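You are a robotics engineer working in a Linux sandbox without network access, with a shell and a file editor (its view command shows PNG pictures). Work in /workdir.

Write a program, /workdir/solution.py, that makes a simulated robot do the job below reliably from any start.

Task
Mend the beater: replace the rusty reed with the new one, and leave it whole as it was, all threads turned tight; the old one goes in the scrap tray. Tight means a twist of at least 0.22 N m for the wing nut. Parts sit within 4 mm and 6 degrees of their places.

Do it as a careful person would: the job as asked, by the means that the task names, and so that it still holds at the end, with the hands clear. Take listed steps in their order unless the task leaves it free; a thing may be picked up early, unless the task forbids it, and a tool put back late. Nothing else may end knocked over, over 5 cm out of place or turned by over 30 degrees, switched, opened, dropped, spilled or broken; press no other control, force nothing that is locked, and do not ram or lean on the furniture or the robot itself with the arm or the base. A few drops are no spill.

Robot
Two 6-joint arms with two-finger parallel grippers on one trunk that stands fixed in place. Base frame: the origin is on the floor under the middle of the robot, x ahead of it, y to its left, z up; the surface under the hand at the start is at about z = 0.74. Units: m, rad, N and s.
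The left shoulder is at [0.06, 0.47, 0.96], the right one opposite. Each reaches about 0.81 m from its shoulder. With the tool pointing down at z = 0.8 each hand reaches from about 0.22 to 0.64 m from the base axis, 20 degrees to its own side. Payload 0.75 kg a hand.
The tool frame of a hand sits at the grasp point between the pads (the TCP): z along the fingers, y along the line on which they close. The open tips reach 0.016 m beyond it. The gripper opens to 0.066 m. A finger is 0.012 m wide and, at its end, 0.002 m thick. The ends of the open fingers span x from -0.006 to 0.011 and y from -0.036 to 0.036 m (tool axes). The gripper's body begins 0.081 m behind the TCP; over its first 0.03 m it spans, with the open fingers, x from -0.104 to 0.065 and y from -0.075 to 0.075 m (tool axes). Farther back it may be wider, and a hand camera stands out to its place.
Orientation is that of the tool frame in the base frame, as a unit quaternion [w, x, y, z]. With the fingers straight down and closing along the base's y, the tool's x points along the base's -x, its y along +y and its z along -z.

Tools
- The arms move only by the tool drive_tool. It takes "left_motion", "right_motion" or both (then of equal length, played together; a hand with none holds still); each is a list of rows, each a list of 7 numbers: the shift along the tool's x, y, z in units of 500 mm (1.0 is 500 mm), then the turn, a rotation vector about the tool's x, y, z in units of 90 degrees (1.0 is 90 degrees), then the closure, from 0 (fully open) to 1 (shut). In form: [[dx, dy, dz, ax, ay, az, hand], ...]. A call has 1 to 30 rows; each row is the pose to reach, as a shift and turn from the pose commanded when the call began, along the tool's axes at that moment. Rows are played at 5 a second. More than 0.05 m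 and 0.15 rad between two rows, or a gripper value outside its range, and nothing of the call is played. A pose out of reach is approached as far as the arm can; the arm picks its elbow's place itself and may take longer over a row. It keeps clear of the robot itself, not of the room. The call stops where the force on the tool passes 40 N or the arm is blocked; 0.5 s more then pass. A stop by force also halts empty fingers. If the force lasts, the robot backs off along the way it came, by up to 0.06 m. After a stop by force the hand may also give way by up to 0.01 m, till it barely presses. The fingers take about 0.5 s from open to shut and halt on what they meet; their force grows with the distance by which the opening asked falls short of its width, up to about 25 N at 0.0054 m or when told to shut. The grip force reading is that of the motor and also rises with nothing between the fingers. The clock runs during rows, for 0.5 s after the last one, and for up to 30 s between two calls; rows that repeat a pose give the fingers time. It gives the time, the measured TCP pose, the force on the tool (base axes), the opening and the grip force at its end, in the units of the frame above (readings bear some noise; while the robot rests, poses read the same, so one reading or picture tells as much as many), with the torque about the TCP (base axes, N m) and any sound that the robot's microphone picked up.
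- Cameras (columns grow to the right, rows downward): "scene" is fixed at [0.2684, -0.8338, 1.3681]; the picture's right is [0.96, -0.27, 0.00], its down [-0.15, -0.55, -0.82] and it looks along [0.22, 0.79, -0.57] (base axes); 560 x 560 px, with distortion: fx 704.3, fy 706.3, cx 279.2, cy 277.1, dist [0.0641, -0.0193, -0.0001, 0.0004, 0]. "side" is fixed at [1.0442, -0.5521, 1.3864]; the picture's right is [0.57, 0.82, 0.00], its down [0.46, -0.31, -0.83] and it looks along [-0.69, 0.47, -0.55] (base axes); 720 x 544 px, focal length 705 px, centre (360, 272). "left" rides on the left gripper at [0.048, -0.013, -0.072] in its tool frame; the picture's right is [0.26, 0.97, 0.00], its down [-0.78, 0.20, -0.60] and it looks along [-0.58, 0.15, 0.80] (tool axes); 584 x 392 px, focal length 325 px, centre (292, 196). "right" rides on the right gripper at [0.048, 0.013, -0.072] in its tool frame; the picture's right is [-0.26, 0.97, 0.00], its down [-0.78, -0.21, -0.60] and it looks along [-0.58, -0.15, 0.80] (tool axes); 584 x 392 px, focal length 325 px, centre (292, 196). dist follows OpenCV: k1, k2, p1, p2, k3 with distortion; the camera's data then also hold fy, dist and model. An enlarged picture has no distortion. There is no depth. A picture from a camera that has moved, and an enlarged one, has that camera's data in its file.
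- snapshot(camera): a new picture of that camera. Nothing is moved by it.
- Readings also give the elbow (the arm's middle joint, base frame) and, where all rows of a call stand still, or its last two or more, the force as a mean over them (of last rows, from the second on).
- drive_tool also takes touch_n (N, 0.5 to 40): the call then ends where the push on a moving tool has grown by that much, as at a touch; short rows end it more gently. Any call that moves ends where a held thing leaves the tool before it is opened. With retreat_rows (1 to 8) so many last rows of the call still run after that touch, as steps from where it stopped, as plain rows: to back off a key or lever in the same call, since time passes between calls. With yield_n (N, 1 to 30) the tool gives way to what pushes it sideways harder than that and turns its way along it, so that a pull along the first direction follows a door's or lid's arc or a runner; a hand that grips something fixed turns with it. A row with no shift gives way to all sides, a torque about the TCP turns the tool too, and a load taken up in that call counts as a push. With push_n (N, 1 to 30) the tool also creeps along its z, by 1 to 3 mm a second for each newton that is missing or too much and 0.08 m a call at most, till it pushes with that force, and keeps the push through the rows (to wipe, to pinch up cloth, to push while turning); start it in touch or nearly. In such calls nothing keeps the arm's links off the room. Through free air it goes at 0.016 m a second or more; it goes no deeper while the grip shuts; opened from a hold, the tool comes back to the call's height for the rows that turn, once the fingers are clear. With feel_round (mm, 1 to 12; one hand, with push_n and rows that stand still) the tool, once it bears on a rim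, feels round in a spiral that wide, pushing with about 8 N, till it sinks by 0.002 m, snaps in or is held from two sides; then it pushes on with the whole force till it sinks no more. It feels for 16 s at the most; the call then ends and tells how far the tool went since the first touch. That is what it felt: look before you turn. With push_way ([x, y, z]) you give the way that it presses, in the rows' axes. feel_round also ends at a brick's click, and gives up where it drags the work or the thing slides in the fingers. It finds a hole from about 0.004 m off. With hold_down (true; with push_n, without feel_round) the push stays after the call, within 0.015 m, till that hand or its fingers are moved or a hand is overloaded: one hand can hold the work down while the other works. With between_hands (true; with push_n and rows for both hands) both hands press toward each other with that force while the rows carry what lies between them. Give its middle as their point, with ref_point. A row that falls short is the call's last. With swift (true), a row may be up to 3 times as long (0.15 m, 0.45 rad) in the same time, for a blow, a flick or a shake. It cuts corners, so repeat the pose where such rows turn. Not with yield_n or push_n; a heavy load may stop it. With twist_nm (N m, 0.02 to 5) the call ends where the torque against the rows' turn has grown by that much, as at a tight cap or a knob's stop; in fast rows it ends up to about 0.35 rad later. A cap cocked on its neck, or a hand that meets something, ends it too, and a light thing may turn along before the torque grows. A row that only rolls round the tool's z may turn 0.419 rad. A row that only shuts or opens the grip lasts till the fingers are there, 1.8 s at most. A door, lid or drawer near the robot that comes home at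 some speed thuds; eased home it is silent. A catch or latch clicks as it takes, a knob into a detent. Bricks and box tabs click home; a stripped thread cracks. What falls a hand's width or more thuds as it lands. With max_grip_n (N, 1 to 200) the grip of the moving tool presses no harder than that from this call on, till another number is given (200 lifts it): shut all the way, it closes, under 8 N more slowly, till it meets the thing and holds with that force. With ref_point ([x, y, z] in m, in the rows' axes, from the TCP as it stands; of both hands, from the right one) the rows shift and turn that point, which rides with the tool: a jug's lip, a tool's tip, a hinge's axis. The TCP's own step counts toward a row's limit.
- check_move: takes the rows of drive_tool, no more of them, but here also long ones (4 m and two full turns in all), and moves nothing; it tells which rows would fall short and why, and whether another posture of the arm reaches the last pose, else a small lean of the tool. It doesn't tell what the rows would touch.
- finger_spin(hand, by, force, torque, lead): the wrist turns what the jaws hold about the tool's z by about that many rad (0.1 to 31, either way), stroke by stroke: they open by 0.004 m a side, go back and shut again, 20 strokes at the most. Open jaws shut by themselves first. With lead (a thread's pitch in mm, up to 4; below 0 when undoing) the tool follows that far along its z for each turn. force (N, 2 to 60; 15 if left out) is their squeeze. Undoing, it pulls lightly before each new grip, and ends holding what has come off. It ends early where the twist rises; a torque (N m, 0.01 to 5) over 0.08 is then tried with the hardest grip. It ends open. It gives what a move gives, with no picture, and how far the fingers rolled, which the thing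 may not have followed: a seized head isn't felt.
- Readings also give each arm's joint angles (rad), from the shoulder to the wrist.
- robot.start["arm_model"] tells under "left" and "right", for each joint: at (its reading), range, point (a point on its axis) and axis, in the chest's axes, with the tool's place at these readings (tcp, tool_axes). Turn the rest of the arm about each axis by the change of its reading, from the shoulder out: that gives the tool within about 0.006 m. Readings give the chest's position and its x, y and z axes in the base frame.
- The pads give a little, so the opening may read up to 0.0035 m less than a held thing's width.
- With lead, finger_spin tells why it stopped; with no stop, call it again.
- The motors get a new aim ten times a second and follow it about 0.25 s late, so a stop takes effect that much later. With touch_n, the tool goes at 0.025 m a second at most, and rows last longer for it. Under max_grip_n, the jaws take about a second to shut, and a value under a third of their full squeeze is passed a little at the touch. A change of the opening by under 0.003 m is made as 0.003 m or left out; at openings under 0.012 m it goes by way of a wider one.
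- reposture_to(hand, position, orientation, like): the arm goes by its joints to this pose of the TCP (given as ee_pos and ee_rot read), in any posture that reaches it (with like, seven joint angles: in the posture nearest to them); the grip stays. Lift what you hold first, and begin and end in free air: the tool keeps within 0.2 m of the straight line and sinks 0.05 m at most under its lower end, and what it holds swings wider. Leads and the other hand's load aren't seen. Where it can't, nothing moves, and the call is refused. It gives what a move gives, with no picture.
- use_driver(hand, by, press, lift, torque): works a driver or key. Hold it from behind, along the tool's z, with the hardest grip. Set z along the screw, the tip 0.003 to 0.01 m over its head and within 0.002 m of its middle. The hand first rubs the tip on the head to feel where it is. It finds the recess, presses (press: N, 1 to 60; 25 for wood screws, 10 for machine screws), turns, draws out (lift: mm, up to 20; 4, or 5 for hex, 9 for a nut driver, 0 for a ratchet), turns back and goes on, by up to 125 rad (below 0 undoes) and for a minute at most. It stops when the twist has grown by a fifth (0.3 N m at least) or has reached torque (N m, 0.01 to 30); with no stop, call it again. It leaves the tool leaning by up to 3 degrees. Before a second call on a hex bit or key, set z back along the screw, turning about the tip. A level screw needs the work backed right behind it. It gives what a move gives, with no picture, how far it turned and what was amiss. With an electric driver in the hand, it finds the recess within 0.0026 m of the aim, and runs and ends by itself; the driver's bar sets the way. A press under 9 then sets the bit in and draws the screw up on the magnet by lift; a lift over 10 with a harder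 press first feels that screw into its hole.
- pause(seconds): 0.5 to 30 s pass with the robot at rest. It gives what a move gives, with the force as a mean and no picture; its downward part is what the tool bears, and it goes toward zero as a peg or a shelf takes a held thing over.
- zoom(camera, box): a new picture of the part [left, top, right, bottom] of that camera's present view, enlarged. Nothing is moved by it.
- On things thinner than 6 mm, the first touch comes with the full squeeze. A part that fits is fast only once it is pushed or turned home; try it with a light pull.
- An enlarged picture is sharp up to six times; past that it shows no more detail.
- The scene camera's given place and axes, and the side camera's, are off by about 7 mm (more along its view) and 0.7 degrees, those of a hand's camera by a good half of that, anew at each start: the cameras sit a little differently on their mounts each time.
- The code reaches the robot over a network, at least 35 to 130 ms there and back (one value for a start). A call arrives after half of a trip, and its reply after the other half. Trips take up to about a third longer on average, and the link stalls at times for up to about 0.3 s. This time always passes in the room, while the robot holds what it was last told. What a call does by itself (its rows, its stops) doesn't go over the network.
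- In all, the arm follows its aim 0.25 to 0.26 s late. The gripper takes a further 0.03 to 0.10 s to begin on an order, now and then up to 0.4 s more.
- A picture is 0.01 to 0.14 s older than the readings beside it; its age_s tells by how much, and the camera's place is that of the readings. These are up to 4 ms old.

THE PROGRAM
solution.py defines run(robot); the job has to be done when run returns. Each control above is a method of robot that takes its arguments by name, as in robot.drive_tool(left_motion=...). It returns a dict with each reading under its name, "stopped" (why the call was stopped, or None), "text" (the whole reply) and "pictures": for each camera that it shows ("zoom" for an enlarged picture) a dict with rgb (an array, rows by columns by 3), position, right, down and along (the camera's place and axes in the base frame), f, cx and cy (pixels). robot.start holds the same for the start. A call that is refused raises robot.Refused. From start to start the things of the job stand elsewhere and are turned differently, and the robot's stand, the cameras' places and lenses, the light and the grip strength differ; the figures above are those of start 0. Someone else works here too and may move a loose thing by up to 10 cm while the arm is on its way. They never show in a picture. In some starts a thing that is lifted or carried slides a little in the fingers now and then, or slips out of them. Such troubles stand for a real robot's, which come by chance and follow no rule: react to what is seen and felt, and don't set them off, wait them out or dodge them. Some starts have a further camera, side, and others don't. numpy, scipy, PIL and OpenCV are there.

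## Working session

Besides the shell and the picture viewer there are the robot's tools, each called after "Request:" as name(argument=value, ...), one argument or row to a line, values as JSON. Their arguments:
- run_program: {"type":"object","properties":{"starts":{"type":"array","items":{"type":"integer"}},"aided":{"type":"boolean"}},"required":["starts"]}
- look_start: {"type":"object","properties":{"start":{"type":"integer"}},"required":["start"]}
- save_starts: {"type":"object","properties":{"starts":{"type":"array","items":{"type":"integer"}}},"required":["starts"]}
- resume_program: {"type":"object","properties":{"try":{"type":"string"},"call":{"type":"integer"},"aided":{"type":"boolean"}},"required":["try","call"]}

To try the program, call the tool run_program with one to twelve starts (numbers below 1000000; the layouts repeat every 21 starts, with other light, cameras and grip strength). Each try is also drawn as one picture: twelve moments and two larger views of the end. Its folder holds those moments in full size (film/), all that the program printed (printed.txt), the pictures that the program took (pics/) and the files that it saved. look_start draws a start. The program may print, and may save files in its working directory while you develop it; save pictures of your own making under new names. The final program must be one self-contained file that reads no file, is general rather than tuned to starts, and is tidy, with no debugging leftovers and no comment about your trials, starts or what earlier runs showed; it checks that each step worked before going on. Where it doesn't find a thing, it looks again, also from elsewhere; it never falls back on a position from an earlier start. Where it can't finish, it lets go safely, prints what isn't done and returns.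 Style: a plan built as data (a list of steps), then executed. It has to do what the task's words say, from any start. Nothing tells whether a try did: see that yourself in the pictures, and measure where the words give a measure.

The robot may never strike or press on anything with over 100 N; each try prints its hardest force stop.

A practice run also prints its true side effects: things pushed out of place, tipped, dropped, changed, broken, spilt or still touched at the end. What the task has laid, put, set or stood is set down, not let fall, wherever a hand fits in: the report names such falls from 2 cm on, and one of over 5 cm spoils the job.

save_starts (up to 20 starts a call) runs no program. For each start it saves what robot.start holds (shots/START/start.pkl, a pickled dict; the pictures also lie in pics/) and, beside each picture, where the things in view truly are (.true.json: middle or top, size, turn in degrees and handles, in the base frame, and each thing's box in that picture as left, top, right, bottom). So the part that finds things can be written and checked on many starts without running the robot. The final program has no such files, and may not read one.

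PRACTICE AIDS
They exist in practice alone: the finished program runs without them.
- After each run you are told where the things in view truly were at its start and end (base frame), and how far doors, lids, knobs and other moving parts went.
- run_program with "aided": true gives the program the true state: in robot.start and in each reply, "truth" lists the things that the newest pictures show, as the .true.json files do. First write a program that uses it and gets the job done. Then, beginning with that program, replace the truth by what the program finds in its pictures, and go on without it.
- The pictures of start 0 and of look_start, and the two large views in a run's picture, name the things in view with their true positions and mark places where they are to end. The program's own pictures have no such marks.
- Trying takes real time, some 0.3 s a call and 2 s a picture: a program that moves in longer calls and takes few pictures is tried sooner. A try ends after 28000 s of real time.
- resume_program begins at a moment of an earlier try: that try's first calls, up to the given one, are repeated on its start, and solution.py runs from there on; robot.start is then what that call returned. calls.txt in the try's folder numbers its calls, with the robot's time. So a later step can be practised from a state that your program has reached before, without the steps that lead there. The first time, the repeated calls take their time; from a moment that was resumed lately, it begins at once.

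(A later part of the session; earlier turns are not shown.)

```bash
cd /workdir; cat src/g_moves.py src/h_plans.py
```

```text
# ---------------------------------------------------------------- getting about

HOIST, HOISTS = 0.035, list(itertools.product(range(8), repeat=2))


def hand(place=(0, 0, 0), heading=0.0, lean=0.0):
    """A tool pose with the fingers down, then swung toward where the camera looks."""
    return flat(*place, heading) @ turned(-Y * lean) @ DOWN


class Mover(Bench):
    """Takes the arms about without touching anything, and finds places to look from."""

    def __init__(self, robot):
        super().__init__(robot)
        self.keep_out = []

    def other(self, arm):
        return self.right if arm is self.left else self.left

    def surroundings(self, *skipped):
        """All solids but those of these things and of what rides on them."""
        things = [thing for thing in self.belief.things if not any(thing.rides_on(skip) for skip in skipped)]
        return [solid for thing in things for solid in thing.solids()] + [(FURNITURE, self.table.pose)] + self.keep_out

    def route(self, arm, target):
        """Joint readings that lead to a pose with room to spare, the lowest such way; or None."""
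        bases = [thing for thing in self.belief.things if thing.parent is self.table and thing.found] + [self.other(arm)]
        obstacles = [[solid for thing in self.belief.things if thing.rides_on(base) for solid in thing.solids()]
                     for base in bases] + [[(FURNITURE, self.table.pose)]] + [[solid] for solid in self.keep_out]
        obstacles, end = [Solids(solids) for solids in obstacles], arm.solve(target)

        def rooms(q):
            body = Solids(arm.body(q))
            return np.array([body.room(obstacle) for obstacle in obstacles])

        ends = [(links(q)[-1, :2, 3], rooms(q)) for q in (arm.joints, end)]
        if ends[1][1].min() < -0.002 or ease_of(end) < -0.05:
            return None

        @functools.cache
        def clear(a, b):
            count = int(max(norm(links(a)[-1, :3, 3] - links(b)[-1, :3, 3]) / 0.02, np.abs(np.subtract(b, a)).max() / 0.12))
            for q in np.linspace(a, b, count + 2)[1:]:
                need = np.minimum(*(room + 0.2 * norm(links(q)[-1, :2, 3] - place) for place, room in ends))
                if np.any(rooms(q) < np.minimum(need, 0.028) - 0.003):
                    return False
            return True

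        lows = np.array([arm.pose[2, 3], target[2, 3]])
        for detour in ([], [self.rest_pose(arm)]):
            for up, down in sorted(HOISTS, key=lambda counts: max(lows + HOIST * np.array(counts)) + 0.001 * sum(counts)):
                stops = ([arm.hoisted(arm.pose, HOIST * (i + 1)) for i in range(up)] + detour
                         + [arm.hoisted(target, HOIST * (down - i)) for i in range(down)])
                route = [np.clip(arm.solve(stop), *JOINT_RANGE.T) for stop in stops] + [end]
                if all(clear(tuple(a), tuple(b)) for a, b in zip([arm.joints] + route, route)):
                    return route
        return None

    def travel(self, arm, target):
        route = self.route(arm, target)
        if route is None and self.rest(self.other(arm)):
            route = self.route(arm, target)
        if route is None:
            raise Trouble(f"the {arm.name} arm finds no free way")
        self.check(arm, arm.swing(route, 0.12 if arm.load else 0.22))

    def check(self, arm, stopped):
        if stopped:
            raise Trouble(f"the {arm.name} arm was stopped: {stopped}")

    @staticmethod
    def rest_pose(arm):
        return hand((0.3, 0.38 * arm.sign, 1.1), -50 * DEG * arm.sign, 8 * DEG)

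    def rest(self, arm):
        """Take an empty hand out of the way; gives whether it moved."""
        away = norm(gap(arm.pose, self.rest_pose(arm))[:3]) > 0.05 and not arm.load
        route = away and self.route(arm, self.rest_pose(arm))
        if route:
            self.check(arm, arm.swing(route, 0.25))
        return bool(route)

    def clear_hands(self):
        for arm in sorted(self.arms, key=lambda arm: -abs(arm.pose[1, 3])):
            self.rest(arm)

    def vantages(self, arm, points, heading, slope, distance, leeway):
        """Tool poses from which the arm's camera sees the points, the best first.

        It looks, as nearly as may be, along that heading, by that slope off the vertical and from that far;
        the heading may be missed by so many degrees."""
        lens, mount, found = self.lenses[arm.camera], arm.camera.value, []
        screens, middle = self.other(arm).solids(), (points.min(axis=0) + points.max(axis=0)) / 2
        swerves = [s for s in (0, 15, -15, 30, -30, 50, -50, 75, -75, 110, -110, 180) if abs(s) <= leeway]
        changes = itertools.product(swerves, (0, -12, 12, -25, 25), (1, 1.2, 0.85, 1.45, 1.8), (0.4, 0.2, 0))
        for swerve, tip, scale, above in changes:
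            way = mount[:3, :3] @ unit(Z - above * Y)
            axes = hand((0, 0, 0), heading + swerve * DEG, slope + tip * DEG - np.arccos(way[2]))[:3, :3]
            eye = middle - axes @ way * distance * scale
            tool = pose(eye - axes @ mount[:3, 3], axes)
            if arm.ease(tool) > 0.03:
                shown = lens.inside(lens.pixels(points, tool @ mount), 15)
                shown &= ~blocked(eye, points, screens + arm.finger_solids(tool, arm.width), 0.002)
                found.append((abs(swerve) / 60 + abs(tip) / 25 + 2.5 * abs(np.log(scale)) - 4 * shown.mean(), tool))
        return [tool for _, tool in sorted(found, key=lambda option: option[0])]

    def go_to_look(self, arm, points, heading, slope, distance, reserved=(), leeway=180):
        """Take a free arm's camera to the best such place that it can get to; gives whether there was one."""
        around, barred = Solids(self.surroundings(arm) + list(reserved)), []
        for tool in [] if arm.load else self.vantages(arm, points, heading, slope, distance, leeway):
            fresh = all(norm(tool[:3, 3] - place) > 0.04 for place in barred)
            if fresh and len(barred) < 10 and Solids(arm.body(arm.solve(tool))).room(around) > 0.025:
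                route = self.route(arm, tool)
                if route:
                    self.check(arm, arm.swing(route))
                    return True
                barred.append(tool[:3, 3])
        return False

    def verify(self, thing):
        """Have a hand's camera look at a thing from two sides; gives whether it showed, or None without a look."""
        arm = min(self.arms, key=lambda arm: norm(arm.shoulder - thing.pose[:3, 3]) + bool(arm.load))
        points, small, shown = corners(self.group(thing)), thing.shape is NUT, []
        for heading in (-90 * arm.sign, 0):
            if self.go_to_look(arm, points, heading * DEG, 30 * DEG, 0.2 if small else 0.32):
                view = self.view(arm.camera, points if small else None)
                shown.append(self.see_again(view, thing, MOVED))
                self.mat.add(view)
        self.rest(arm)
        return any(shown) if shown else None

    def views_round(self, place, reach, distance):
        """Views of the table round a place: the scene camera's, then each hand's from several sides."""
        region = place + min(0.7 * reach, 0.15) * np.array([X, -X, Y, -Y])
        self.clear_hands()
        yield self.view(self.scene, region + Z * 0.05 if reach < 0.2 else None)
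        for side, arm in itertools.product((0, -70, 70), sorted(self.arms, key=lambda arm: norm(arm.shoulder - place))):
            self.rest(self.other(arm))
            if self.go_to_look(arm, region, (side - 30 * arm.sign) * DEG, 30 * DEG, distance):
                yield self.view(arm.camera)

    def find(self, thing, near, reach=0.15, verify=None):
        """Search for a thing round a pose, view by view, till what is found stands up to a closer look."""
        self.mark_found(thing, False)
        for view in self.views_round(near[:3, 3], reach, 0.3 if thing.shape is NUT else 0.36):
            before = self.belief.state()
            if self.search(view, thing, near, reach):
                if (verify or self.verify)(thing) is not False:
                    return
                self.belief.restore(before)
                self.mark_found(thing, False)
        raise Trouble(f"the {thing.name} is not to be found")


# ---------------------------------------------------------------- choosing grasps and places

# The tool's pose on a thing, what speaks against it, and the hand's opening when it holds and when it comes or goes.
Grasp = collections.namedtuple("Grasp", "tool cost width opening")
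# A kind of thing's proper grasps and those for an awkward lie, how far it is lifted out and its room on the mat.
Handling = collections.namedtuple("Handling", "grasps makeshifts lift space")


def pinches(top, depth, width, opening, offsets=(0,), headings=(90, -90), lie=np.eye(4)):
    """Grasps across a thing as it lies; the fingers reach so many mm below its top, if the hand's body lets them."""
    found = []
    for offset, lean, heading in itertools.product(offsets, range(-24, 37, 6), headings):
        tool = hand((0, offset * MM, 0), heading * DEG, lean * DEG) @ pose(-FINGER_TIP)
        clearance = min(at(tool, part.corners)[:, 2].min() for part in PALM) / MM
        reach = min(depth - 5 * abs(np.sin(lean * DEG)), clearance - 9)
        cost = 0.3 * (lean / 45) ** 2 + 0.3 * (offset / 30) ** 2 + 0.1 * (lean < 0) + 0.015 * (depth - reach)
        cost += 0.2 * abs(np.cos(heading * DEG))
        found.append(Grasp(inv(lie) @ raised(tool, (top - reach) * MM), cost, width * MM, opening * MM))
    return found


REED_DEPTH, REED_WIDTH, WING_SPAN, NUT_OPENING, CRAMPED = 36, 0.012, 0.04, 0.053, 2.0
FOR_FRAME = Handling(pinches(135, 21, 34, 58), [], 0.012, [])
FOR_CAP = Handling(pinches(24, 20.5, 34, 56), pinches(24, 20.5, 34, 56, (0, -20, 20, -40, 40)), 0.05,
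                   [box(25, 154, (3, 60)), box(52, 30, (3, 80)), box(78, 30, (80, 200))])
FOR_REED = Handling(pinches(90, REED_DEPTH, 12, 40, (0, -13, 13, -26, 26)), [], 0.04, [box(30, 122, (3, 95))])
FOR_NUT = Handling([Grasp(hand(Z * 0.0185, heading), 0, WING_SPAN, NUT_OPENING) for heading in (0, np.pi)],
                   pinches(21, 18, 14.6, 30, headings=(90, -90, 65, -65, 115, -115)), 0.03, [box(20, 46, (3, 40))])
TRAY_FLOOR, TRAY_SIDE, REED_HEIGHT, LAST_LEAN = 0.004, 0.0595, 0.09, 76 * DEG


class Planner(Mover):
    """Works out which arm holds what, how, and where things are put."""

    def handling(self, thing):
        return (FOR_FRAME if thing is self.frame else FOR_CAP if thing is self.cap
                else FOR_NUT if thing.shape is NUT else FOR_REED)

    def seat(self, thing):
        """Where a part is put on the frame; a nut, at the start of its thread."""
        if thing.shape is NUT:
            return pose((0, STUD_SPAN if thing is self.nuts["left"] else -STUD_SPAN, THREAD_TOP))
        return CAP_SEAT if thing is self.cap else REED_SEAT

    def neighbours(self, *things):
        """What stands on the table besides these things."""
        return Solids([solid for solid in self.surroundings(*self.arms, *things) if solid[0] is not FURNITURE])

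    def choose(self, thing, stations, gone=(), near=(), grasps=None):
        """The cost, arm and grasp that best serve to hold a thing at all these poses; None if there is none.

        What is gone will be out of the way by then; the fingers may come close to what is near.
        A cost of CRAMPED or more means that there is next to no room or reach to spare."""
        held, options = thing.parent in self.arms and not grasps, []
        for arm in [thing.parent] if held else self.arms:
            own = [arm.grasp._replace(tool=inv(thing.value), cost=0)] if held else None
            for grasp in own or grasps or self.handling(thing).grasps:
                eases = (arm.ease(place @ grasp.tool) for place in stations)
                eases = list(itertools.takewhile(lambda ease: ease > -0.02, eases))
                if len(eases) == len(stations):
                    options.append((grasp.cost + max(0.35 - min(eases), 0) + CRAMPED * (min(eases) < 0.06), arm, grasp))
        if not options:
            return None
        wide = Solids(self.surroundings(*self.arms, thing, *gone))
        close = self.neighbours(thing, *gone, *near)
        found = []
        for cost, arm, grasp in sorted(options, key=lambda option: option[0])[:90 if grasps else 30]:
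            rooms = (min(Solids(arm.solids(arm.solve(place @ grasp.tool))).room(wide),
                         Solids(arm.finger_solids(place @ grasp.tool, grasp.opening)).room(close) + 0.005)
                     for place in stations)
            rooms = list(itertools.takewhile(lambda room: room > 0.002 * (not held), rooms))
            if len(rooms) == len(stations):
                found.append((cost + CRAMPED * (min(rooms) < 0.007), arm, grasp))
                if min(rooms) >= 0.007:
                    break
        return min(found, key=lambda option: option[0], default=None)

    def ways_out(self, thing, place):
        """A thing's poses from its place out into the free; a reed leaves the frame over the posts, to the front."""
        if self.handling(thing) is FOR_REED and norm(gap(self.frame.pose @ REED_SEAT, place)[:3]) < 0.02:
            return [place, raised(place, 0.091), pose(-0.045 * self.frame.pose[:3, 0]) @ raised(place, 0.105)]
        return [place, raised(place, self.handling(thing).lift)]

    def spot(self, thing, gone=()):
        """The cost, arm and grasp for laying a thing aside, and the free place on the mat for it; or None."""
        here, space, reserved = thing.pose, self.handling(thing).space, []
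        if thing.shape is NUT and self.cap.parent is self.old_reed.parent is self.frame:
            for_cap = self.spot(self.cap, [nut for nut in self.nuts.values() if nut.parent is not self.table])
            reserved = [(FOR_CAP.space, for_cap[3])] if for_cap else []
        yaws = np.arange(0, 360, 45) * DEG if thing.shape is NUT else yaw_of(here) + np.arange(-60, 61, 15) * DEG
        places = [flat(x, here[1, 3] + y, self.table.pose[2, 3], yaw) for x in np.arange(0.215, 0.62, 0.015)
                  for y in np.arange(-0.3, 0.31, 0.02) for yaw in yaws]
        margins = self.mat.margins(thing.shape, places)
        around = Solids(self.surroundings(*self.arms, thing, *gone) + reserved)
        edgy = 4 * np.maximum(0.035 - margins, 0) + 4 * np.maximum(0.26 - np.array(places)[:, 0, 3], 0)
        weights = (1, 1, 0, 0, 0, 0.1 * (thing is self.cap))
        ranked = sorted(np.flatnonzero(margins > 0.012), key=lambda i: norm(gap(here, places[i]) * weights) + edgy[i])
        free = ((places[i], edgy[i]) for i in ranked if Solids([(space, places[i])]).room(around) > 0.002)
        start = [] if thing.parent in self.arms else self.ways_out(thing, here)
        found = []
        for place, drawback in itertools.islice(free, 60 if start else 2000):
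            stations = [raised(place, -0.006), raised(place, 0.03)]
            choice = self.choose(thing, start + stations, gone)
            if choice and not start:                  # it has to be picked up again in the proper way
                again = self.choose(thing, stations, gone, grasps=self.handling(thing).grasps)
                choice = again and (max(choice[0], again[0]),) + choice[1:]
            found += [(choice[0] + drawback,) + choice[1:] + (place,)] if choice else []
            if sum(option[0] < CRAMPED for option in found) >= (8 if start else 40) or (choice and choice[0] < 0.1):
                break
        return min(found, key=lambda option: option[0], default=None)

    def tipping(self, place, side, lean):
        """The shifts of the open hand by which a reed that leans in the tray is let down on the lower finger's tip."""
        def edge(angle):
            return REED_HEIGHT * (side * np.sin(angle) * self.tray.pose[:3, 0] + np.cos(angle) * Z)
        reed = self.old_reed
        depth = REED_HEIGHT - at(inv(reed.value), FINGER_TIP)[2] if reed.parent in self.arms else REED_DEPTH * MM
        out = max(depth - 0.015, 0) * place[:3, 2]
        first = lean + np.arcsin((FULL_OPENING - REED_WIDTH) / 2 / REED_HEIGHT)
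        return [pose(out + edge(angle) - edge(first)) @ place for angle in np.linspace(first, LAST_LEAN, 4)]

    def scrap_place(self, gone=()):
        """The cost, arm and grasp for the rusty reed, where it is leant in the tray and how it is let down; or None."""
        reed, found = self.old_reed, []
        start = [] if reed.parent in self.arms else self.ways_out(reed, reed.pose)
        for side, lean, flip in itertools.product((1, -1), np.array((20, 8)) * DEG, (0, np.pi)):
            foot = (-side * (TRAY_SIDE - 0.012), 0, TRAY_FLOOR + 0.004 * np.sin(lean))
            place = self.tray.pose @ pose(foot, turn(Y * side * lean) @ turn(Z * flip))
            path = self.tipping(place, side, lean)
            choice = self.choose(reed, start + [raised(place, 0.04), place, path[-1]], gone, [self.tray])
            found += [(choice[0] + 0.1 * (lean < 0.2),) + choice[1:] + (place, path)] if choice else []
        return min(found, key=lambda option: option[0], default=None)

    def seat_for(self, part, gone=()):
        """The cost, arm and grasp for putting a part on the frame, and its seat, any way round; or None."""
        start = [] if part.parent in self.arms else self.ways_out(part, part.pose)
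        seats = [self.seat(part) @ turned(Z * yaw * DEG) for yaw in range(0, 360, 30 if part.shape is NUT else 180)]
        choices = [(self.choose(part, start + self.ways_out(part, self.frame.pose @ seat), gone), seat) for seat in seats]
        return min((choice + (seat,) for choice, seat in choices if choice), key=lambda option: option[0], default=None)

    def slide_choice(self, place, least=0.008):
        """The cost, arm and grasp for sliding the beater to a place, and a pose to pass on the way; or None."""
        here, around = self.frame.pose, self.neighbours(self.frame)
        choice, step = self.choose(self.frame, [here, raised(here, 0.02), place]), gap(here, place)

        def room(where):
            return Solids([(FRAME, where)]).room(around)

        ample = min(0.02, room(here), room(place))
        best, most = None, min(least, 0.7 * ample)
        for aside, share, turning in itertools.product((0, 10, -10, 22, -22, 35, -35, 50, -50), (0.5, 0.25, 0.75), (0, 1, -1)):
            if choice and most < ample - 0.002:
                via = nudged(here, np.r_[step[:3] * share + Y * aside * MM, step[3:] * np.clip(share + 0.5 * turning, 0, 1)])
                rooms = (room(nudged(end, gap(end, via) * k)) for k in (1, 0.5, 0.25, 0.75) for end in (here, place))
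                rooms = list(itertools.takewhile(lambda found: found > most + 0.001, rooms))
                if len(rooms) == 8:
                    best, most = via, min(rooms)
        return None if best is None else choice + (best,)

    def effort(self):
        """What speaks against doing the job with the beater where it is."""
        nuts, total = list(self.nuts.values()), 0.0
        for plan in (lambda: self.seat_for(self.new_reed, nuts + [self.cap, self.old_reed]),
                     lambda: self.scrap_place(nuts + [self.cap]), lambda: self.spot(self.cap, nuts),
                     lambda: self.spot(nuts[0]), lambda: self.spot(nuts[1])):
            choice = plan()
            if choice is None:
                return np.inf
            total += choice[0]
        return total

    def work_place(self):
        """Where on the mat the arms can best work on the beater; None if that is where it stands."""
        here, kept = self.frame.pose, self.frame.value
        places = [flat(x, here[1, 3] + y, here[2, 3], yaw * DEG) for x in np.arange(0.35, 0.5, 0.01)
                  for y in np.arange(-0.12, 0.121, 0.015) for yaw in (0, 10, -10, 20, -20)]

        def drawback(place):
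            points = at(place, (STUD_SPAN * Y, -STUD_SPAN * Y, 0 * Y))[:, :2]
            far = np.array([np.linalg.norm(points - arm.shoulder[:2], axis=1) for arm in self.arms])
            return (5 * np.maximum(far[:, :2].min(axis=0) - 0.53, 0).sum() + 3 * np.maximum(far[:, 2] - 0.58, 0).sum()
                    + norm(gap(here, place) * (0.5, 0.5, 0, 0, 0, 0.3)))

        around = self.neighbours(self.frame)
        margins = self.mat.margins(FRAME[1:], places)         # at a pinch, the foot's rim may stand over the edge
        ranked = sorted((drawback(place) + 8 * max(0.035 - margin, 0), i)
                        for i, (place, margin) in enumerate(zip(places, margins)) if margin > 0.003)
        free = (places[i] for _, i in ranked if Solids([(FRAME, places[i])]).room(around) > 0.015)
        found = [(self.effort(), None)]
        for place in itertools.islice(free, 60):
            if sum(effort < CRAMPED for effort, _ in found) > 3 or found[0][0] < 0.3:
                break
            choice = self.slide_choice(place)
            self.frame.value = inv(self.table.pose) @ place
            effort = self.effort() + choice[0] + 0.2 if choice else np.inf
            self.frame.value = kept
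            found += [(effort, place)] * bool(effort < np.inf)
        effort, place = min(found, key=lambda option: option[0])
        if effort == np.inf:
            raise Trouble("there is no place where the arms reach all parts of the beater")
        return place
```

```bash
cd /workdir; sed -n 1,290p src/i_job.py
```

```text
# ---------------------------------------------------------------- the job

INF = np.inf
PITCH = 0.001
SNUG, ENOUGH, TIGHT = 0.13, 0.3, 0.36       # N m as read, with up to 0.06 of the wrist's own friction
SLID = np.array([6 * MM, 0.3 * MM, 9 * MM, 0.4 * DEG, 6 * DEG, 0.5 * DEG])      # in the tool's axes
TIPPED = np.array([4 * MM, 0.7 * MM, 6 * MM, 2 * DEG, 10 * DEG, 3 * DEG])


class Job(Planner):
    """The steps. Each can be begun again after trouble, and goes on from what is then known."""

    def __init__(self, robot):
        super().__init__(robot)
        self.home, self.astray, self.origins, self.troubles = None, [], {}, 0

    # ---- looking

    def survey(self):
        for arm in self.arms:
            arm.synchronise()
        self.find(self.frame, flat(0.46, 0, TABLE_HEIGHT, 0), 0.4, self.calibrate)

    def calibrate(self, frame):
        """Learn from views of the beater how each arm and camera truly stand; gives whether it showed to both."""
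        self.keep_out = [(NEIGHBOURS, pose(frame.pose[:3, 3]))]
        for arm in self.arms:
            shown = 0
            self.rest(self.other(arm))
            for heading, slope, distance in ((-80, 35, 0.36), (-20, 40, 0.36), (-150, 25, 0.32), (90, 12, 0.32)):
                points = corners([frame, self.cap])[np.r_[:32, -8:0]]
                if self.go_to_look(arm, points, heading * DEG * arm.sign, slope * DEG, distance):
                    view = self.view(arm.camera)
                    self.see(view, arm.fingers)
                    if self.see_again(view, frame, MOVED, need=0.86):
                        self.mat.add(view)
                        shown += 1
            self.rest(arm)
            if shown < 2:
                self.keep_out = []
                return False
        view = self.view(self.scene)
        if self.see(view, self.group(frame)):
            self.mat.add(view)
        return True

    def locate(self, thing, aside):
        """Find a thing that stands beside the beater."""
        if not thing.found:
            self.find(thing, self.frame.pose @ flat(0, aside, 0, 90 * DEG), 0.3)

    def see_from_aside(self, arm, thing):
        """Have a hand look at a thing that the other's camera does not show; None if it cannot."""
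        if not self.go_to_look(arm, corners(self.group(thing)), -50 * DEG * arm.sign, 40 * DEG, 0.3):
            return None
        view = self.view(arm.camera)
        shown = self.see_again(view, thing, MOVED) if in_view(view, self.group(thing)) else None
        self.rest(arm)
        return shown

    def confirm(self, camera, thing, points=None):
        """Look at a thing that stands; it is trouble if it, or what bears it, has gone or been moved."""
        base = self.base_of(thing)
        was, view = base.pose, self.view(camera, points)
        shown = self.see_again(view, base, MOVED)
        if thing.shape is NUT and base is self.frame and in_view(view, [thing]):
            base.loosen(doubts(1))                    # a nut tells best where its stud is
            if self.see_again(view, thing, doubts(0, 1.5, 0, 30)):
                shown = True
            elif shown and points is None:
                self.miss(thing)
        elif thing not in self.group(base):
            self.see(view, [thing])
        if not shown:
            hidden = not in_view(view, self.group(base))
            shown = self.see_from_aside(self.other(camera.parent), base)
            if not (hidden if shown is None else shown):
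                self.miss(base)
        if norm(gap(was, base.pose) * (1, 1, 1, 0.1, 0.1, 0.1)) > 0.012:
            raise Trouble(f"the {base.name} has been moved")

    def miss(self, thing):
        self.astray.append(thing)
        raise Trouble(f"the {thing.name} is not where it was")

    def see_load(self, arm, view):
        """See how the load lies in the hand; the fingers' opening changes where it slides between them."""
        doubt = TIPPED if arm.load.shape is NUT else SLID
        if abs(arm.width - arm.held_width) > 0.0007:
            arm.load.loosen(0.6 * doubt, FINGER_TIP)
            arm.held_width = arm.width
        return self.see_again(view, arm.load, doubt, FINGER_TIP)

    def is_askew(self, part):
        """Whether a nut is held by its hub, or has tipped or ridden up between the fingers."""
        return part.shape is NUT and part.parent in self.arms and (
            tilt_of(DOWN @ part.value) > 8 * DEG or part.value[2, 3] < 0.012 or part.parent.grasp.width < WING_SPAN)

    # ---- taking and leaving

    def reach_for(self, arm, thing, grasp):
        """Bring the open hand round a thing, looking on the way."""
        self.rest(self.other(arm))
        self.travel(arm, arm.hoisted(thing.pose @ grasp.tool, 0.08))
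        arm.grasp, arm.opening = grasp, grasp.opening
        self.confirm(arm.camera, thing)
        self.check(arm, arm.line(raised(thing.pose @ grasp.tool, 0.024), speed=0.07))
        self.confirm(arm.camera, thing)
        self.check(arm, arm.line(thing.pose @ grasp.tool, speed=0.03))
        self.confirm(arm.camera, thing)
        self.check(arm, arm.settle(thing.pose @ grasp.tool, [FINGER_TIP], 1.3, 1.6, 1.5, 5))

    def shut_on(self, arm, thing):
        """Grip a thing and take it over."""
        width = arm.grasp.width
        arm.grip(max(width - 0.012, 0), 4)
        if not -0.007 < arm.width - width < 0.002:
            raise Trouble(f"the {arm.name} hand did not get hold of the {thing.name}")
        self.origins[thing] = thing.parent, thing.value
        thing.hang_on(arm)
        thing.loosen(np.r_[0.3 * MM, 1 * MM, 0.3 * MM, 0.7 * DEG, 0.7 * DEG, 0.7 * DEG], FINGER_TIP)
        arm.load, arm.held_width = thing, arm.width

    def lift_out(self, arm, thing, grasp):
        """Take a thing out of its seat or off the mat, and see how it lies in the hand."""
        base = self.base_of(thing)
        self.reach_for(arm, thing, grasp)
        way = self.ways_out(thing, thing.pose)
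        self.shut_on(arm, thing)
        self.raise_load(arm, way, base)

    def raise_load(self, arm, way, base):
        thing = arm.load
        self.check(arm, arm.line(*[place @ inv(way[0]) @ arm.pose for place in way[1:]], speed=0.03))
        thing.loosen(doubts(0.7, 0.7, 1.5, 1.5), FINGER_TIP)
        if thing.shape is not NUT:                    # the fingers hold a flat thing square, midway between them
            normal = thing.value[:3, 0] * np.sign(thing.value[1, 0])
            square = nudged(thing.value, np.r_[-thing.value[1, 3] * Y, np.cross(normal, Y)])
            thing.pin(square, np.array([INF, 0.8 * MM, INF, 0.8 * DEG, INF, 0.8 * DEG]))
        view = self.view(arm.camera)
        self.see_load(arm, view)
        if base is not thing:
            base.loosen(doubts(1, yaw=0.4))
            if not self.see(view, self.group(base)) and thing.shape is NUT:
                self.confirm(arm.camera, base)

    def let_go(self, arm, parent):
        """Open the hand; the thing then stands level on the table or in the frame."""
        thing, arm.load = arm.load, None
        arm.grip(arm.grasp.opening, 3)
        del self.origins[thing]
        thing.hang_on(parent)
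        thing.loosen(doubts(1.5, 10, 5, 1.5))
        height = self.seat(thing)[2, 3] if parent is self.frame else 0
        thing.pin(flat(*thing.value[:2, 3], height, yaw_of(thing.value)), doubts(INF, 0, 0, INF))

    def withdraw(self, arm):
        self.check(arm, arm.line(raised(arm.pose, 0.025), arm.hoisted(arm.pose, 0.06), speed=0.06))

    def lay(self, arm, place):
        """Set the load down on the mat."""
        thing = arm.load

        def tool(height):
            target = raised(place, height) @ inv(thing.value)
            return raised(target, max(place[2, 3] + height + 0.001 - at(target, FINGER_TIP)[2], 0))

        self.travel(arm, tool(0.03))
        self.see_load(arm, self.view(arm.camera))
        self.check(arm, arm.line(tool(0.006), speed=0.04))
        self.check(arm, arm.line(tool(-0.0015), speed=0.015, free=False))
        self.let_go(arm, self.table)
        self.withdraw(arm)
        self.confirm(arm.camera, thing)

    def lay_aside(self, part):
        choice = self.spot(part)
        if choice is None:
            raise Trouble(f"there is no free place for the {part.name}")
        self.lay(choice[1], choice[3])

    # ---- the beater as a whole

    def slide(self, place):
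        """Take the beater by its cap and slide it over the mat to a place; it is too heavy to be lifted."""
        choice = self.slide_choice(place, least=-0.01)
        if choice is None:
            raise Trouble("there is no free way for the beater")
        _, arm, grasp, via = choice
        self.reach_for(arm, self.frame, grasp)
        self.home = self.frame.pose if self.home is None else self.home
        self.shut_on(arm, self.frame)
        tool, offset = inv(self.frame.value), arm.offset
        for stop in (via, via, place, place, place):      # a repeated move makes up for what the drag kept back
            arm.line(raised(stop @ tool, 0.0015), speed=0.03)
        arm.offset = offset
        arm.line(raised(arm.pose, gap(arm.pose, place @ tool)[2]), free=False)
        self.let_go(arm, self.table)
        self.frame.loosen(doubts(3, yaw=1.5))
        self.withdraw(arm)
        self.confirm(arm.camera, self.frame)
        if norm(gap(self.frame.pose, place) * (1, 1, 0, 0, 0, 0.15)) > 0.025:
            raise Trouble("the beater did not get to its place")

    def fetch_beater(self):
        self.mat.add_under(self.frame)
        place = self.work_place()
        if place is not None:
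            self.slide(place)

    def return_beater(self):
        if self.home is not None:
            self.slide(self.home)

    # ---- the nuts

    @staticmethod
    def turning_grasps(nut):
        """The hand keeps the height at which it holds the free nut, wherever that is on its thread."""
        height = max(THREAD_TOP - 0.001 - nut.value[2, 3], 0)
        return [grasp._replace(tool=raised(grasp.tool, height)) for grasp in FOR_NUT.grasps]

    def reach_to_turn(self, nut, way):
        """Bring a hand round a nut on its stud so that the wrist can roll this way; gives the arm."""
        choice = self.choose(nut, self.ways_out(nut, raised(nut.pose, 0.004)))
        if choice is None:
            raise Trouble(f"no arm reaches the {nut.name}")
        arm = choice[1]
        grasp = min(self.turning_grasps(nut), key=lambda g: abs(way * arm.solve(nut.pose @ g.tool)[5] + 0.5))
        self.reach_for(arm, nut, grasp)
        return arm

    def stroke(self, arm, nut, angle, pace=0.4, wait=3, **options):
        """Grip the nut and turn it; gives why the robot stopped, if it did."""
        start = arm.joints[5]
        stopped = arm.drive([arm.aim] * wait + arm.rolled(angle, pace), WING_SPAN - 0.009, **options)
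        angle = arm.joints[5] - start
        height = max(nut.value[2, 3] - angle / (2 * np.pi) * PITCH, NUT_SEAT - 0.3 * PITCH)
        nut.value = raised(nut.value, height - nut.value[2, 3]) @ turned(-Z * angle)
        return stopped

    def half_turn(self, arm, nut, way, pace=0.4, **options):
        stopped = self.stroke(arm, nut, way * min(np.pi, 2.0 - way * arm.joints[5]), pace, **options)
        if arm.width < WING_SPAN - 0.006:
            raise Trouble(f"the fingers slipped off the {nut.name}")
        return stopped

    def wind_back(self, arm, way):
        """Open the hand and roll it back to the nut's other wings."""
        back = np.pi * (way * arm.joints[5] > np.pi - 2.8)
        self.check(arm, arm.drive([arm.aim] * 2 + arm.rolled(-way * back), NUT_OPENING))

    def recentre(self, arm, nut):
        """Look at the nut between the open fingers and set the hand on it again."""
        self.frame.loosen(doubts(0.7, yaw=0.3))
        nut.loosen(doubts(0, 0.1, 0, 4))
        self.confirm(arm.camera, nut)
        tool = min((nut.pose @ grasp.tool for grasp in self.turning_grasps(nut)), key=lambda t: norm(gap(arm.pose, t)))
        self.check(arm, arm.settle(tool, [FINGER_TIP], 1.2, 1.5, 2, 4))

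    def unscrew(self, side):
        nut = self.nuts[side]
        if nut.parent is self.frame:
            arm = self.reach_to_turn(nut, -1)
            for count in itertools.count(1):
                self.check(arm, self.half_turn(arm, nut, -1))
                if nut.value[2, 3] > THREAD_TOP + 0.7 * PITCH:
                    break
                self.wind_back(arm, -1)
                if count % 3 == 1:
                    self.recentre(arm, nut)
            way = self.ways_out(nut, nut.pose)
            self.shut_on(arm, nut)
            self.raise_load(arm, way, self.frame)
        if nut.parent in self.arms:
            self.lay_aside(nut)

    # ---- the cap and the reeds

    def remove_cap(self):
        choice = self.spot(self.cap)
        if choice is None:
            raise Trouble("there is no free place for the cap")
        _, arm, grasp, place = choice
        if self.cap.parent is self.frame:
            self.lift_out(arm, self.cap, grasp)
        self.lay(arm, place)
        self.old_reed.loosen(doubts(0.7, 0, 0.7, 0.2))
```

```bash
cd /workdir; sed -n 291,600p src/i_job.py; cat src/z_run.py; cat dev/go.py
```

```text
    def scrap_reed(self):
        reed = self.old_reed
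        for _ in range(2):
            choice = self.scrap_place()
            if choice is None:
                raise Trouble("no arm can take the rusty reed to the tray")
            _, arm, grasp, place, path = choice
            if reed.parent is not arm:
                self.lift_out(arm, reed, grasp)
        self.travel(arm, raised(place, 0.04) @ inv(reed.value))
        was = self.tray.pose
        self.confirm(arm.camera, self.tray)
        onto = self.tray.pose @ inv(was)
        self.check(arm, arm.line(raised(onto @ place, 0.008) @ inv(reed.value), speed=0.04))
        self.check(arm, arm.line(onto @ place @ inv(reed.value), speed=0.015, free=False))
        path = [onto @ stop @ inv(reed.value) for stop in path]
        arm.drive([arm.aim] * 6, np.linspace(0.018, FULL_OPENING, 6))
        arm.load = None
        reed.hang_on(self.tray)
        reed.found = False
        self.check(arm, arm.line(*path, speed=0.03, free=False))
        self.withdraw(arm)

    # ---- fitting

    def post_watcher(self, arm, seat, points):
        """The cameras that watch the load go to its seat: one from the side and, with the last word, its own hand's."""
        other, room = self.other(arm), arm.body(arm.solve(self.frame.pose @ seat @ inv(arm.load.value)))
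        heading = yaw_of(self.frame.pose) - (35, 15, 50)[self.troubles % 3] * DEG * other.sign
        posted = self.go_to_look(other, points, heading, 60 * DEG, 0.24, room, 30)
        other.loosen(np.r_[np.zeros(6), 3 * SLACK, np.zeros(6)])
        return [other.camera if posted else self.scene, arm.camera]

    def window(self, camera, arm, thing, points):
        """What a watching camera is to enlarge."""
        if camera is arm.camera:
            return None
        return np.r_[points, corners([thing, self.frame] if thing is self.new_reed else [thing])]

    def watch(self, arm, cameras, points):
        """See how the load lies to the frame; either may have been nudged."""
        thing = arm.load
        self.frame.loosen(doubts(0.5, yaw=0.2))
        thing.loosen(doubts(0.2, 0.3, 0.3, 0.3), FINGER_TIP)
        frame_shown = load_shown = False
        for camera in cameras:
            view = self.view(camera, self.window(camera, arm, thing, points))
            shown = self.see_again(view, self.frame, NUDGED, need=0.78)
            frame_shown |= shown
            load_shown |= (shown or camera is arm.camera) and self.see_load(arm, view)
        if not frame_shown:
            self.astray.append(self.frame)
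        if not (frame_shown and load_shown):
            raise Trouble(f"the {(thing if frame_shown else self.frame).name} does not show")
        if self.is_askew(thing):
            raise Trouble(f"the {thing.name} sits askew in the fingers")

    def misfit(self, thing, goal, keys):
        """By how much a thing's key points miss their places at a goal on the frame."""
        return at(inv(self.frame.pose) @ thing.pose, keys) - at(goal, keys)

    def round_keys(self, place, keys):
        """Points a little above and below the key points of a part at a place on the frame."""
        return at(self.frame.pose @ place, np.concatenate([keys + Z * 0.025, keys - Z * 0.04]))

    def align(self, arm, goal, keys, cameras, across, free):
        """Look and correct until the load's key points are within so many mm of a goal on the frame."""
        thing, points = arm.load, self.round_keys(goal, keys)
        for attempt in range(4):
            self.watch(arm, cameras, points)
            miss = self.misfit(thing, goal, keys) / MM
            if np.hypot(*miss.T[:2]).max() < across * (1.4 + 0.15 * attempt) and np.abs(miss[:, 2]).max() < 2:
                if attempt or not free:
                    break
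            target, held = self.frame.pose @ goal @ inv(thing.value), at(thing.value, keys)
            if free:
                self.check(arm, arm.approach(target, held, 1.3 * across, 1.6))
            elif np.abs(miss).max() < 8:
                self.check(arm, arm.settle(target, held, across, 2.0, 1.5, 4))
            else:
                raise Trouble(f"the {thing.name} has caught on the frame")

    def enter(self, arm, seat, keys, cameras, entry, across, free):
        """Bring the load through an opening that begins so high above its seat and leaves so many mm to spare."""
        thing = arm.load

        def tool(goal):
            return self.frame.pose @ goal @ inv(thing.value)

        for attempt in range(7):
            mouth = pose(turn(Z * 2.4 * attempt) @ X * 0.35 * MM * np.sqrt(max(attempt - 1, 0))) @ raised(seat, entry)
            self.check(arm, arm.line(tool(raised(mouth, 0.005)), speed=0.025))
            self.align(arm, raised(mouth, 0.003), keys, cameras, across, free)
            if free:
                self.check(arm, arm.approach(tool(mouth), at(thing.value, keys), across, 1.1, 6))
            depth = self.misfit(thing, mouth, keys)[:, 2].mean() + min(entry + 0.001, 0.007)
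            self.check(arm, arm.line(raised(arm.pose, -depth), speed=0.012, free=False))
            self.watch(arm, cameras, self.round_keys(mouth, keys))
            if self.misfit(thing, mouth, keys)[:, 2].max() < -0.003:
                return
        raise Trouble(f"the {thing.name} does not go in")

    def fit(self, arm, seat, keys, entries):
        """Put the load into its seat through each of its entries, let go, and see that it sits there."""
        thing = arm.load
        self.travel(arm, self.ways_out(thing, self.frame.pose @ seat)[-1] @ inv(thing.value))
        for number, (entry, across) in enumerate(entries):
            points = self.round_keys(raised(seat, entry), keys)
            cameras = self.post_watcher(arm, seat, points)
            if number == 0:
                thing.loosen(0.4 * SLID, FINGER_TIP)
                self.watch(arm, cameras, points)
                way = self.ways_out(thing, self.frame.pose @ seat)[1:]
                self.check(arm, arm.line(*[place @ inv(thing.value) for place in reversed(way)], speed=0.04))
            self.enter(arm, seat, keys, cameras, entry, across, number == 0)
        self.check(arm, arm.line(self.frame.pose @ raised(seat, -0.001) @ inv(thing.value), speed=0.02, free=False))
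        self.let_go(arm, self.frame)
        self.withdraw(arm)
        thing.loosen(doubts(0.5, 3, 1.5, 0.3))
        for camera in cameras:
            self.confirm(camera, thing, self.window(camera, arm, thing, self.round_keys(seat, keys)))
        if not self.is_seated(thing):
            raise Trouble(f"the {thing.name} does not sit in its place")

    def is_seated(self, part):
        """Whether a part is in its place on the frame; a nut, anywhere on its thread."""
        if part.parent is not self.frame:
            return False
        if part.shape is NUT:
            step = gap(self.seat(part), part.value)
            return norm(step[:2]) < 0.003 and step[2] < 0.003
        ends = at(part.value, (0.114 * Y, -0.114 * Y)) - self.seat(part)[:3, 3]
        return np.all(np.abs(ends[:, 0]) < 0.0035) and np.all(np.abs(ends[:, 2]) < 0.003)

    def take_for_frame(self, part):
        """Get a part into a hand so that it can be put on the frame; gives the arm and the seat."""
        for _ in range(6):
            choice = None if self.is_askew(part) else self.seat_for(part)
            if part.parent not in self.arms:
                makeshifts = self.handling(part).makeshifts
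                choice = choice or (makeshifts and self.choose(part, self.ways_out(part, part.pose), grasps=makeshifts))
                if not choice:
                    break
                self.lift_out(choice[1], part, choice[2])
            elif choice:
                return choice[1], choice[3]
            elif part is self.new_reed:
                break
            else:
                self.lay_aside(part)
        raise Trouble(f"no arm can take the {part.name} to the frame")

    def fit_reed(self):
        if not self.is_seated(self.new_reed):
            keys = np.array([0.114 * Y, -0.114 * Y])
            self.fit(*self.take_for_frame(self.new_reed), keys, [(0.081, 0.9), (0.0125, 1.6)])

    def fit_cap(self):
        if not self.is_seated(self.cap):
            self.fit(*self.take_for_frame(self.cap), np.array([STUD_SPAN * Y, -STUD_SPAN * Y]), [(0.036, 0.8)])

    def screw_on(self, side):
        nut = self.nuts[side]
        if not self.is_seated(nut):
            self.cap.loosen(doubts(0.8, 0.2, 0.1, 0.2))
            self.fit(*self.take_for_frame(nut), np.zeros((1, 3)), [(STUD_TOP - THREAD_TOP, 0.5)])
            nut.pin(flat(*self.seat(nut)[:3, 3], yaw_of(nut.value)), doubts(0.1, 0.1, 0.2, INF))
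        arm = self.reach_to_turn(nut, 1)
        for count in range(1, 20):
            near = nut.value[2, 3] < NUT_SEAT + 1.2 * PITCH
            stopped = self.half_turn(arm, nut, 1, 0.125 if near else 0.4, twist_nm=SNUG if near else 1.5 * SNUG)
            if (stopped or arm.twist > SNUG) and self.tighten(arm, nut):
                break
            self.wind_back(arm, 1)
            if count % 3 == 1 or stopped:
                self.recentre(arm, nut)
        else:
            raise Trouble(f"the {nut.name} does not get tight")
        self.stroke(arm, nut, -0.04, wait=0)
        arm.grip(NUT_OPENING, 3)
        self.withdraw(arm)
        nut.loosen(doubts(0, 2, 0, 8))
        self.confirm(arm.camera, nut)
        if nut.value[2, 3] > NUT_SEAT + 0.0025:
            raise Trouble(f"the {nut.name} is not down on the cap")

    def tighten(self, arm, nut):
        """Turn the nut on in small steps, reading the twist after each; gives whether it got tight."""
        twists = [0.0]
        while min(twists[-2:]) < ENOUGH or twists[-1] < TIGHT:
            if arm.joints[5] > 2.8 or (len(twists) > 4 and max(twists) < SNUG):
                return False
            if self.stroke(arm, nut, 0.06, 0.03, wait=0) or arm.width < WING_SPAN - 0.006:
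                if max(twists) < ENOUGH:
                    raise Trouble(f"the fingers slipped off the {nut.name}")
                break
            twists.append(arm.twist)
        return True

    # ---- trouble

    def back_off(self, arm):
        """Take a hand up and away from whatever it was at; a load that it has lost is to be looked for."""
        thing = arm.load
        if thing is self.frame:
            self.let_go(arm, self.table)
            self.astray.append(thing)
        elif thing and arm.width < arm.held_width - 0.004:
            arm.load = None
            thing.hang_on(self.table)
            self.astray.append(thing)
        if not arm.load:
            if arm.opening < arm.width + 0.001:
                arm.grip(min(max(arm.width + 0.025, 0.04), 0.056), 3)
            if arm.pose[2, 3] < TABLE_HEIGHT + 0.2:
                self.withdraw(arm)
            return
        seat = self.frame.pose @ self.seat(thing)
        low = seat if norm(gap(thing.pose, seat)[:2]) < 0.02 else flat(*thing.pose[:2, 3], TABLE_HEIGHT + 0.01, 0)
        rise = self.ways_out(thing, low)[1][2, 3] - thing.pose[2, 3]
        if rise > 0:
            self.check(arm, arm.line(raised(arm.pose, rise), speed=0.03))

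    def shows_at(self, thing, parent, value):
        """Whether a part that has gone astray is at this place."""
        before = self.belief.state(), thing.parent
        thing.place(value, doubts(2, 2, 2, 20 if thing.shape is NUT else 2), parent)
        self.mark_found(thing, True)
        arm = min(self.arms, key=lambda arm: norm(arm.shoulder - thing.pose[:3, 3]) + bool(arm.load))
        points = corners([thing])
        for heading in (-40, -90):
            if self.go_to_look(arm, points, heading * DEG * arm.sign, 50 * DEG, 0.3):
                view = self.view(arm.camera, points)
                if parent is not self.table:
                    self.see_again(view, parent, NUDGED)
                if self.see(view, [thing], need=0.75):
                    return True
        thing.parent = before[1]
        self.belief.restore(before[0])
        self.mark_found(thing, False)
        return False

    def recover(self):
        """Get the hands clear, and find what is not where it was."""
        self.troubles += 1
        for arm in self.arms:
            self.back_off(arm)
        while self.astray:
            thing = self.astray[0]
            near = flat(*thing.pose[:2, 3], TABLE_HEIGHT, yaw_of(thing.pose))
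            parent, value = self.origins.get(thing, (thing.parent, thing.value))
            if parent is self.table or not self.shows_at(thing, parent, value):
                self.find(thing, near)
            self.astray = [other for other in self.astray if other is not thing]

    def put_down(self, arm):
        """Leave the work: what the hand holds is laid aside or, where that cannot be, lowered till it bears."""
        with contextlib.suppress(Trouble):
            self.back_off(arm)
            if arm.load:
                self.lay_aside(arm.load)
        if arm.load:
            arm.line(raised(arm.pose, self.table.pose[2, 3] - corners([arm.load])[:, 2].min()), free=False, touch_n=12)
            self.let_go(arm, self.table)
            self.withdraw(arm)
        self.rest(arm)


PLAN = [("find the beater", Job.survey),
        ("find the new reed", lambda job: job.locate(job.block, -0.22)),
        ("find the scrap tray", lambda job: job.locate(job.tray, 0.27)),
        ("bring the beater within reach", Job.fetch_beater),
        ("take off the right nut", lambda job: job.unscrew("right")),
        ("take off the left nut", lambda job: job.unscrew("left")),
        ("take off the cap", Job.remove_cap),
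        ("lay the rusty reed in the tray", Job.scrap_reed),
        ("set the new reed in the frame", Job.fit_reed),
        ("put the cap back", Job.fit_cap),
        ("screw the right nut on tight", lambda job: job.screw_on("right")),
        ("screw the left nut on tight", lambda job: job.screw_on("left")),
        ("put the beater back in its place", Job.return_beater),
        ("take the hands clear", Job.clear_hands)]
TRIES = 5


def carry_out(robot, job, words, step):
    """Try a step until it has worked; gives whether it did."""
    for attempt in range(TRIES):
        try:
            if attempt:
                job.recover()
            step(job)
            return True
        except (Trouble, robot.Refused) as trouble:
            print(f"Trying to {words}: {trouble}.")
    return False


def run(robot):
    job = Job(robot)
    for number, (words, step) in enumerate(PLAN):
        if not carry_out(robot, job, words, step):
            for arm in job.arms:
                with contextlib.suppress(Trouble, robot.Refused):
                    job.put_down(arm)
            print("Not done: " + "; ".join(words for words, _ in PLAN[number:]) + ".")
            return
    print("The beater is mended.")
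def note(*a): open('trace.txt','a').write(' '.join(map(str,a))+'\n')
def _wrap(cls,name,after):
    f=getattr(cls,name)
    def g(s,*a,**k):
        r=f(s,*a,**k); note(s.link.robot.n,name,after(s,r,*a,**k)); return r
    setattr(cls,name,g)
_wrap(Job,'align',lambda s,r,arm,goal,keys,*a:s.misfit(arm.load,goal,keys).ravel()/MM)
_wrap(Job,'stroke',lambda s,r,arm,nut,*a,**k:f'z{nut.value[2,3]/MM:.2f} j{arm.joints[5]:.2f} T{arm.twist:.2f} w{arm.width} {"STOP" if r else ""}')
_wrap(Job,'shut_on',lambda s,r,arm,thing:f'{arm.name} {thing.name} w{arm.width}')
_wrap(Job,'see_load',lambda s,r,arm,view:f'{r} w{arm.width} {mm(arm.load.value)}')
_rec=Job.recover
def _recover(s):
    open(f'stateR_{s.link.robot.n}.pkl','wb').write(dumps(s)); _rec(s)
Job.recover=_recover
_init=Trouble.__init__
def _tinit(s,*a):
    _init(s,*a); note(_R[0].n,'TROUBLE',a,'>'.join(f.name for f in traceback.extract_stack()[-6:-1]))
Trouble.__init__=_tinit
_R=[None]
def run(robot):
    R=_R[0]=Rec(robot,N0); first=0
    if STATE:
        job=restored(R); first=job.step
    else: job=Job(R)
    try:
        if STATE and getattr(job,'busy',False): job.recover()
        for i,(words,step) in enumerate(PLAN):
            if i<first or i>=LAST: continue
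            job.step=i; job.busy=False; open(f'state{i}_{R.n}.pkl','wb').write(dumps(job)); job.busy=True
            note(f'[{i}] {words} call {R.n} t {job.link.reply["clock"]:.0f}')
            if not carry_out(R,job,words,step): print('FAILED',i); break
        else: print('DONE')
        job.step=i+1; job.busy=False; open(f'stateE_{R.n}.pkl','wb').write(dumps(job)); note('end',R.n,job.link.reply['clock'])
    except Exception: print(brief()); note(traceback.format_exc()); open(f'stateX_{R.n}.pkl','wb').write(dumps(job))
    finally: R.save()
```

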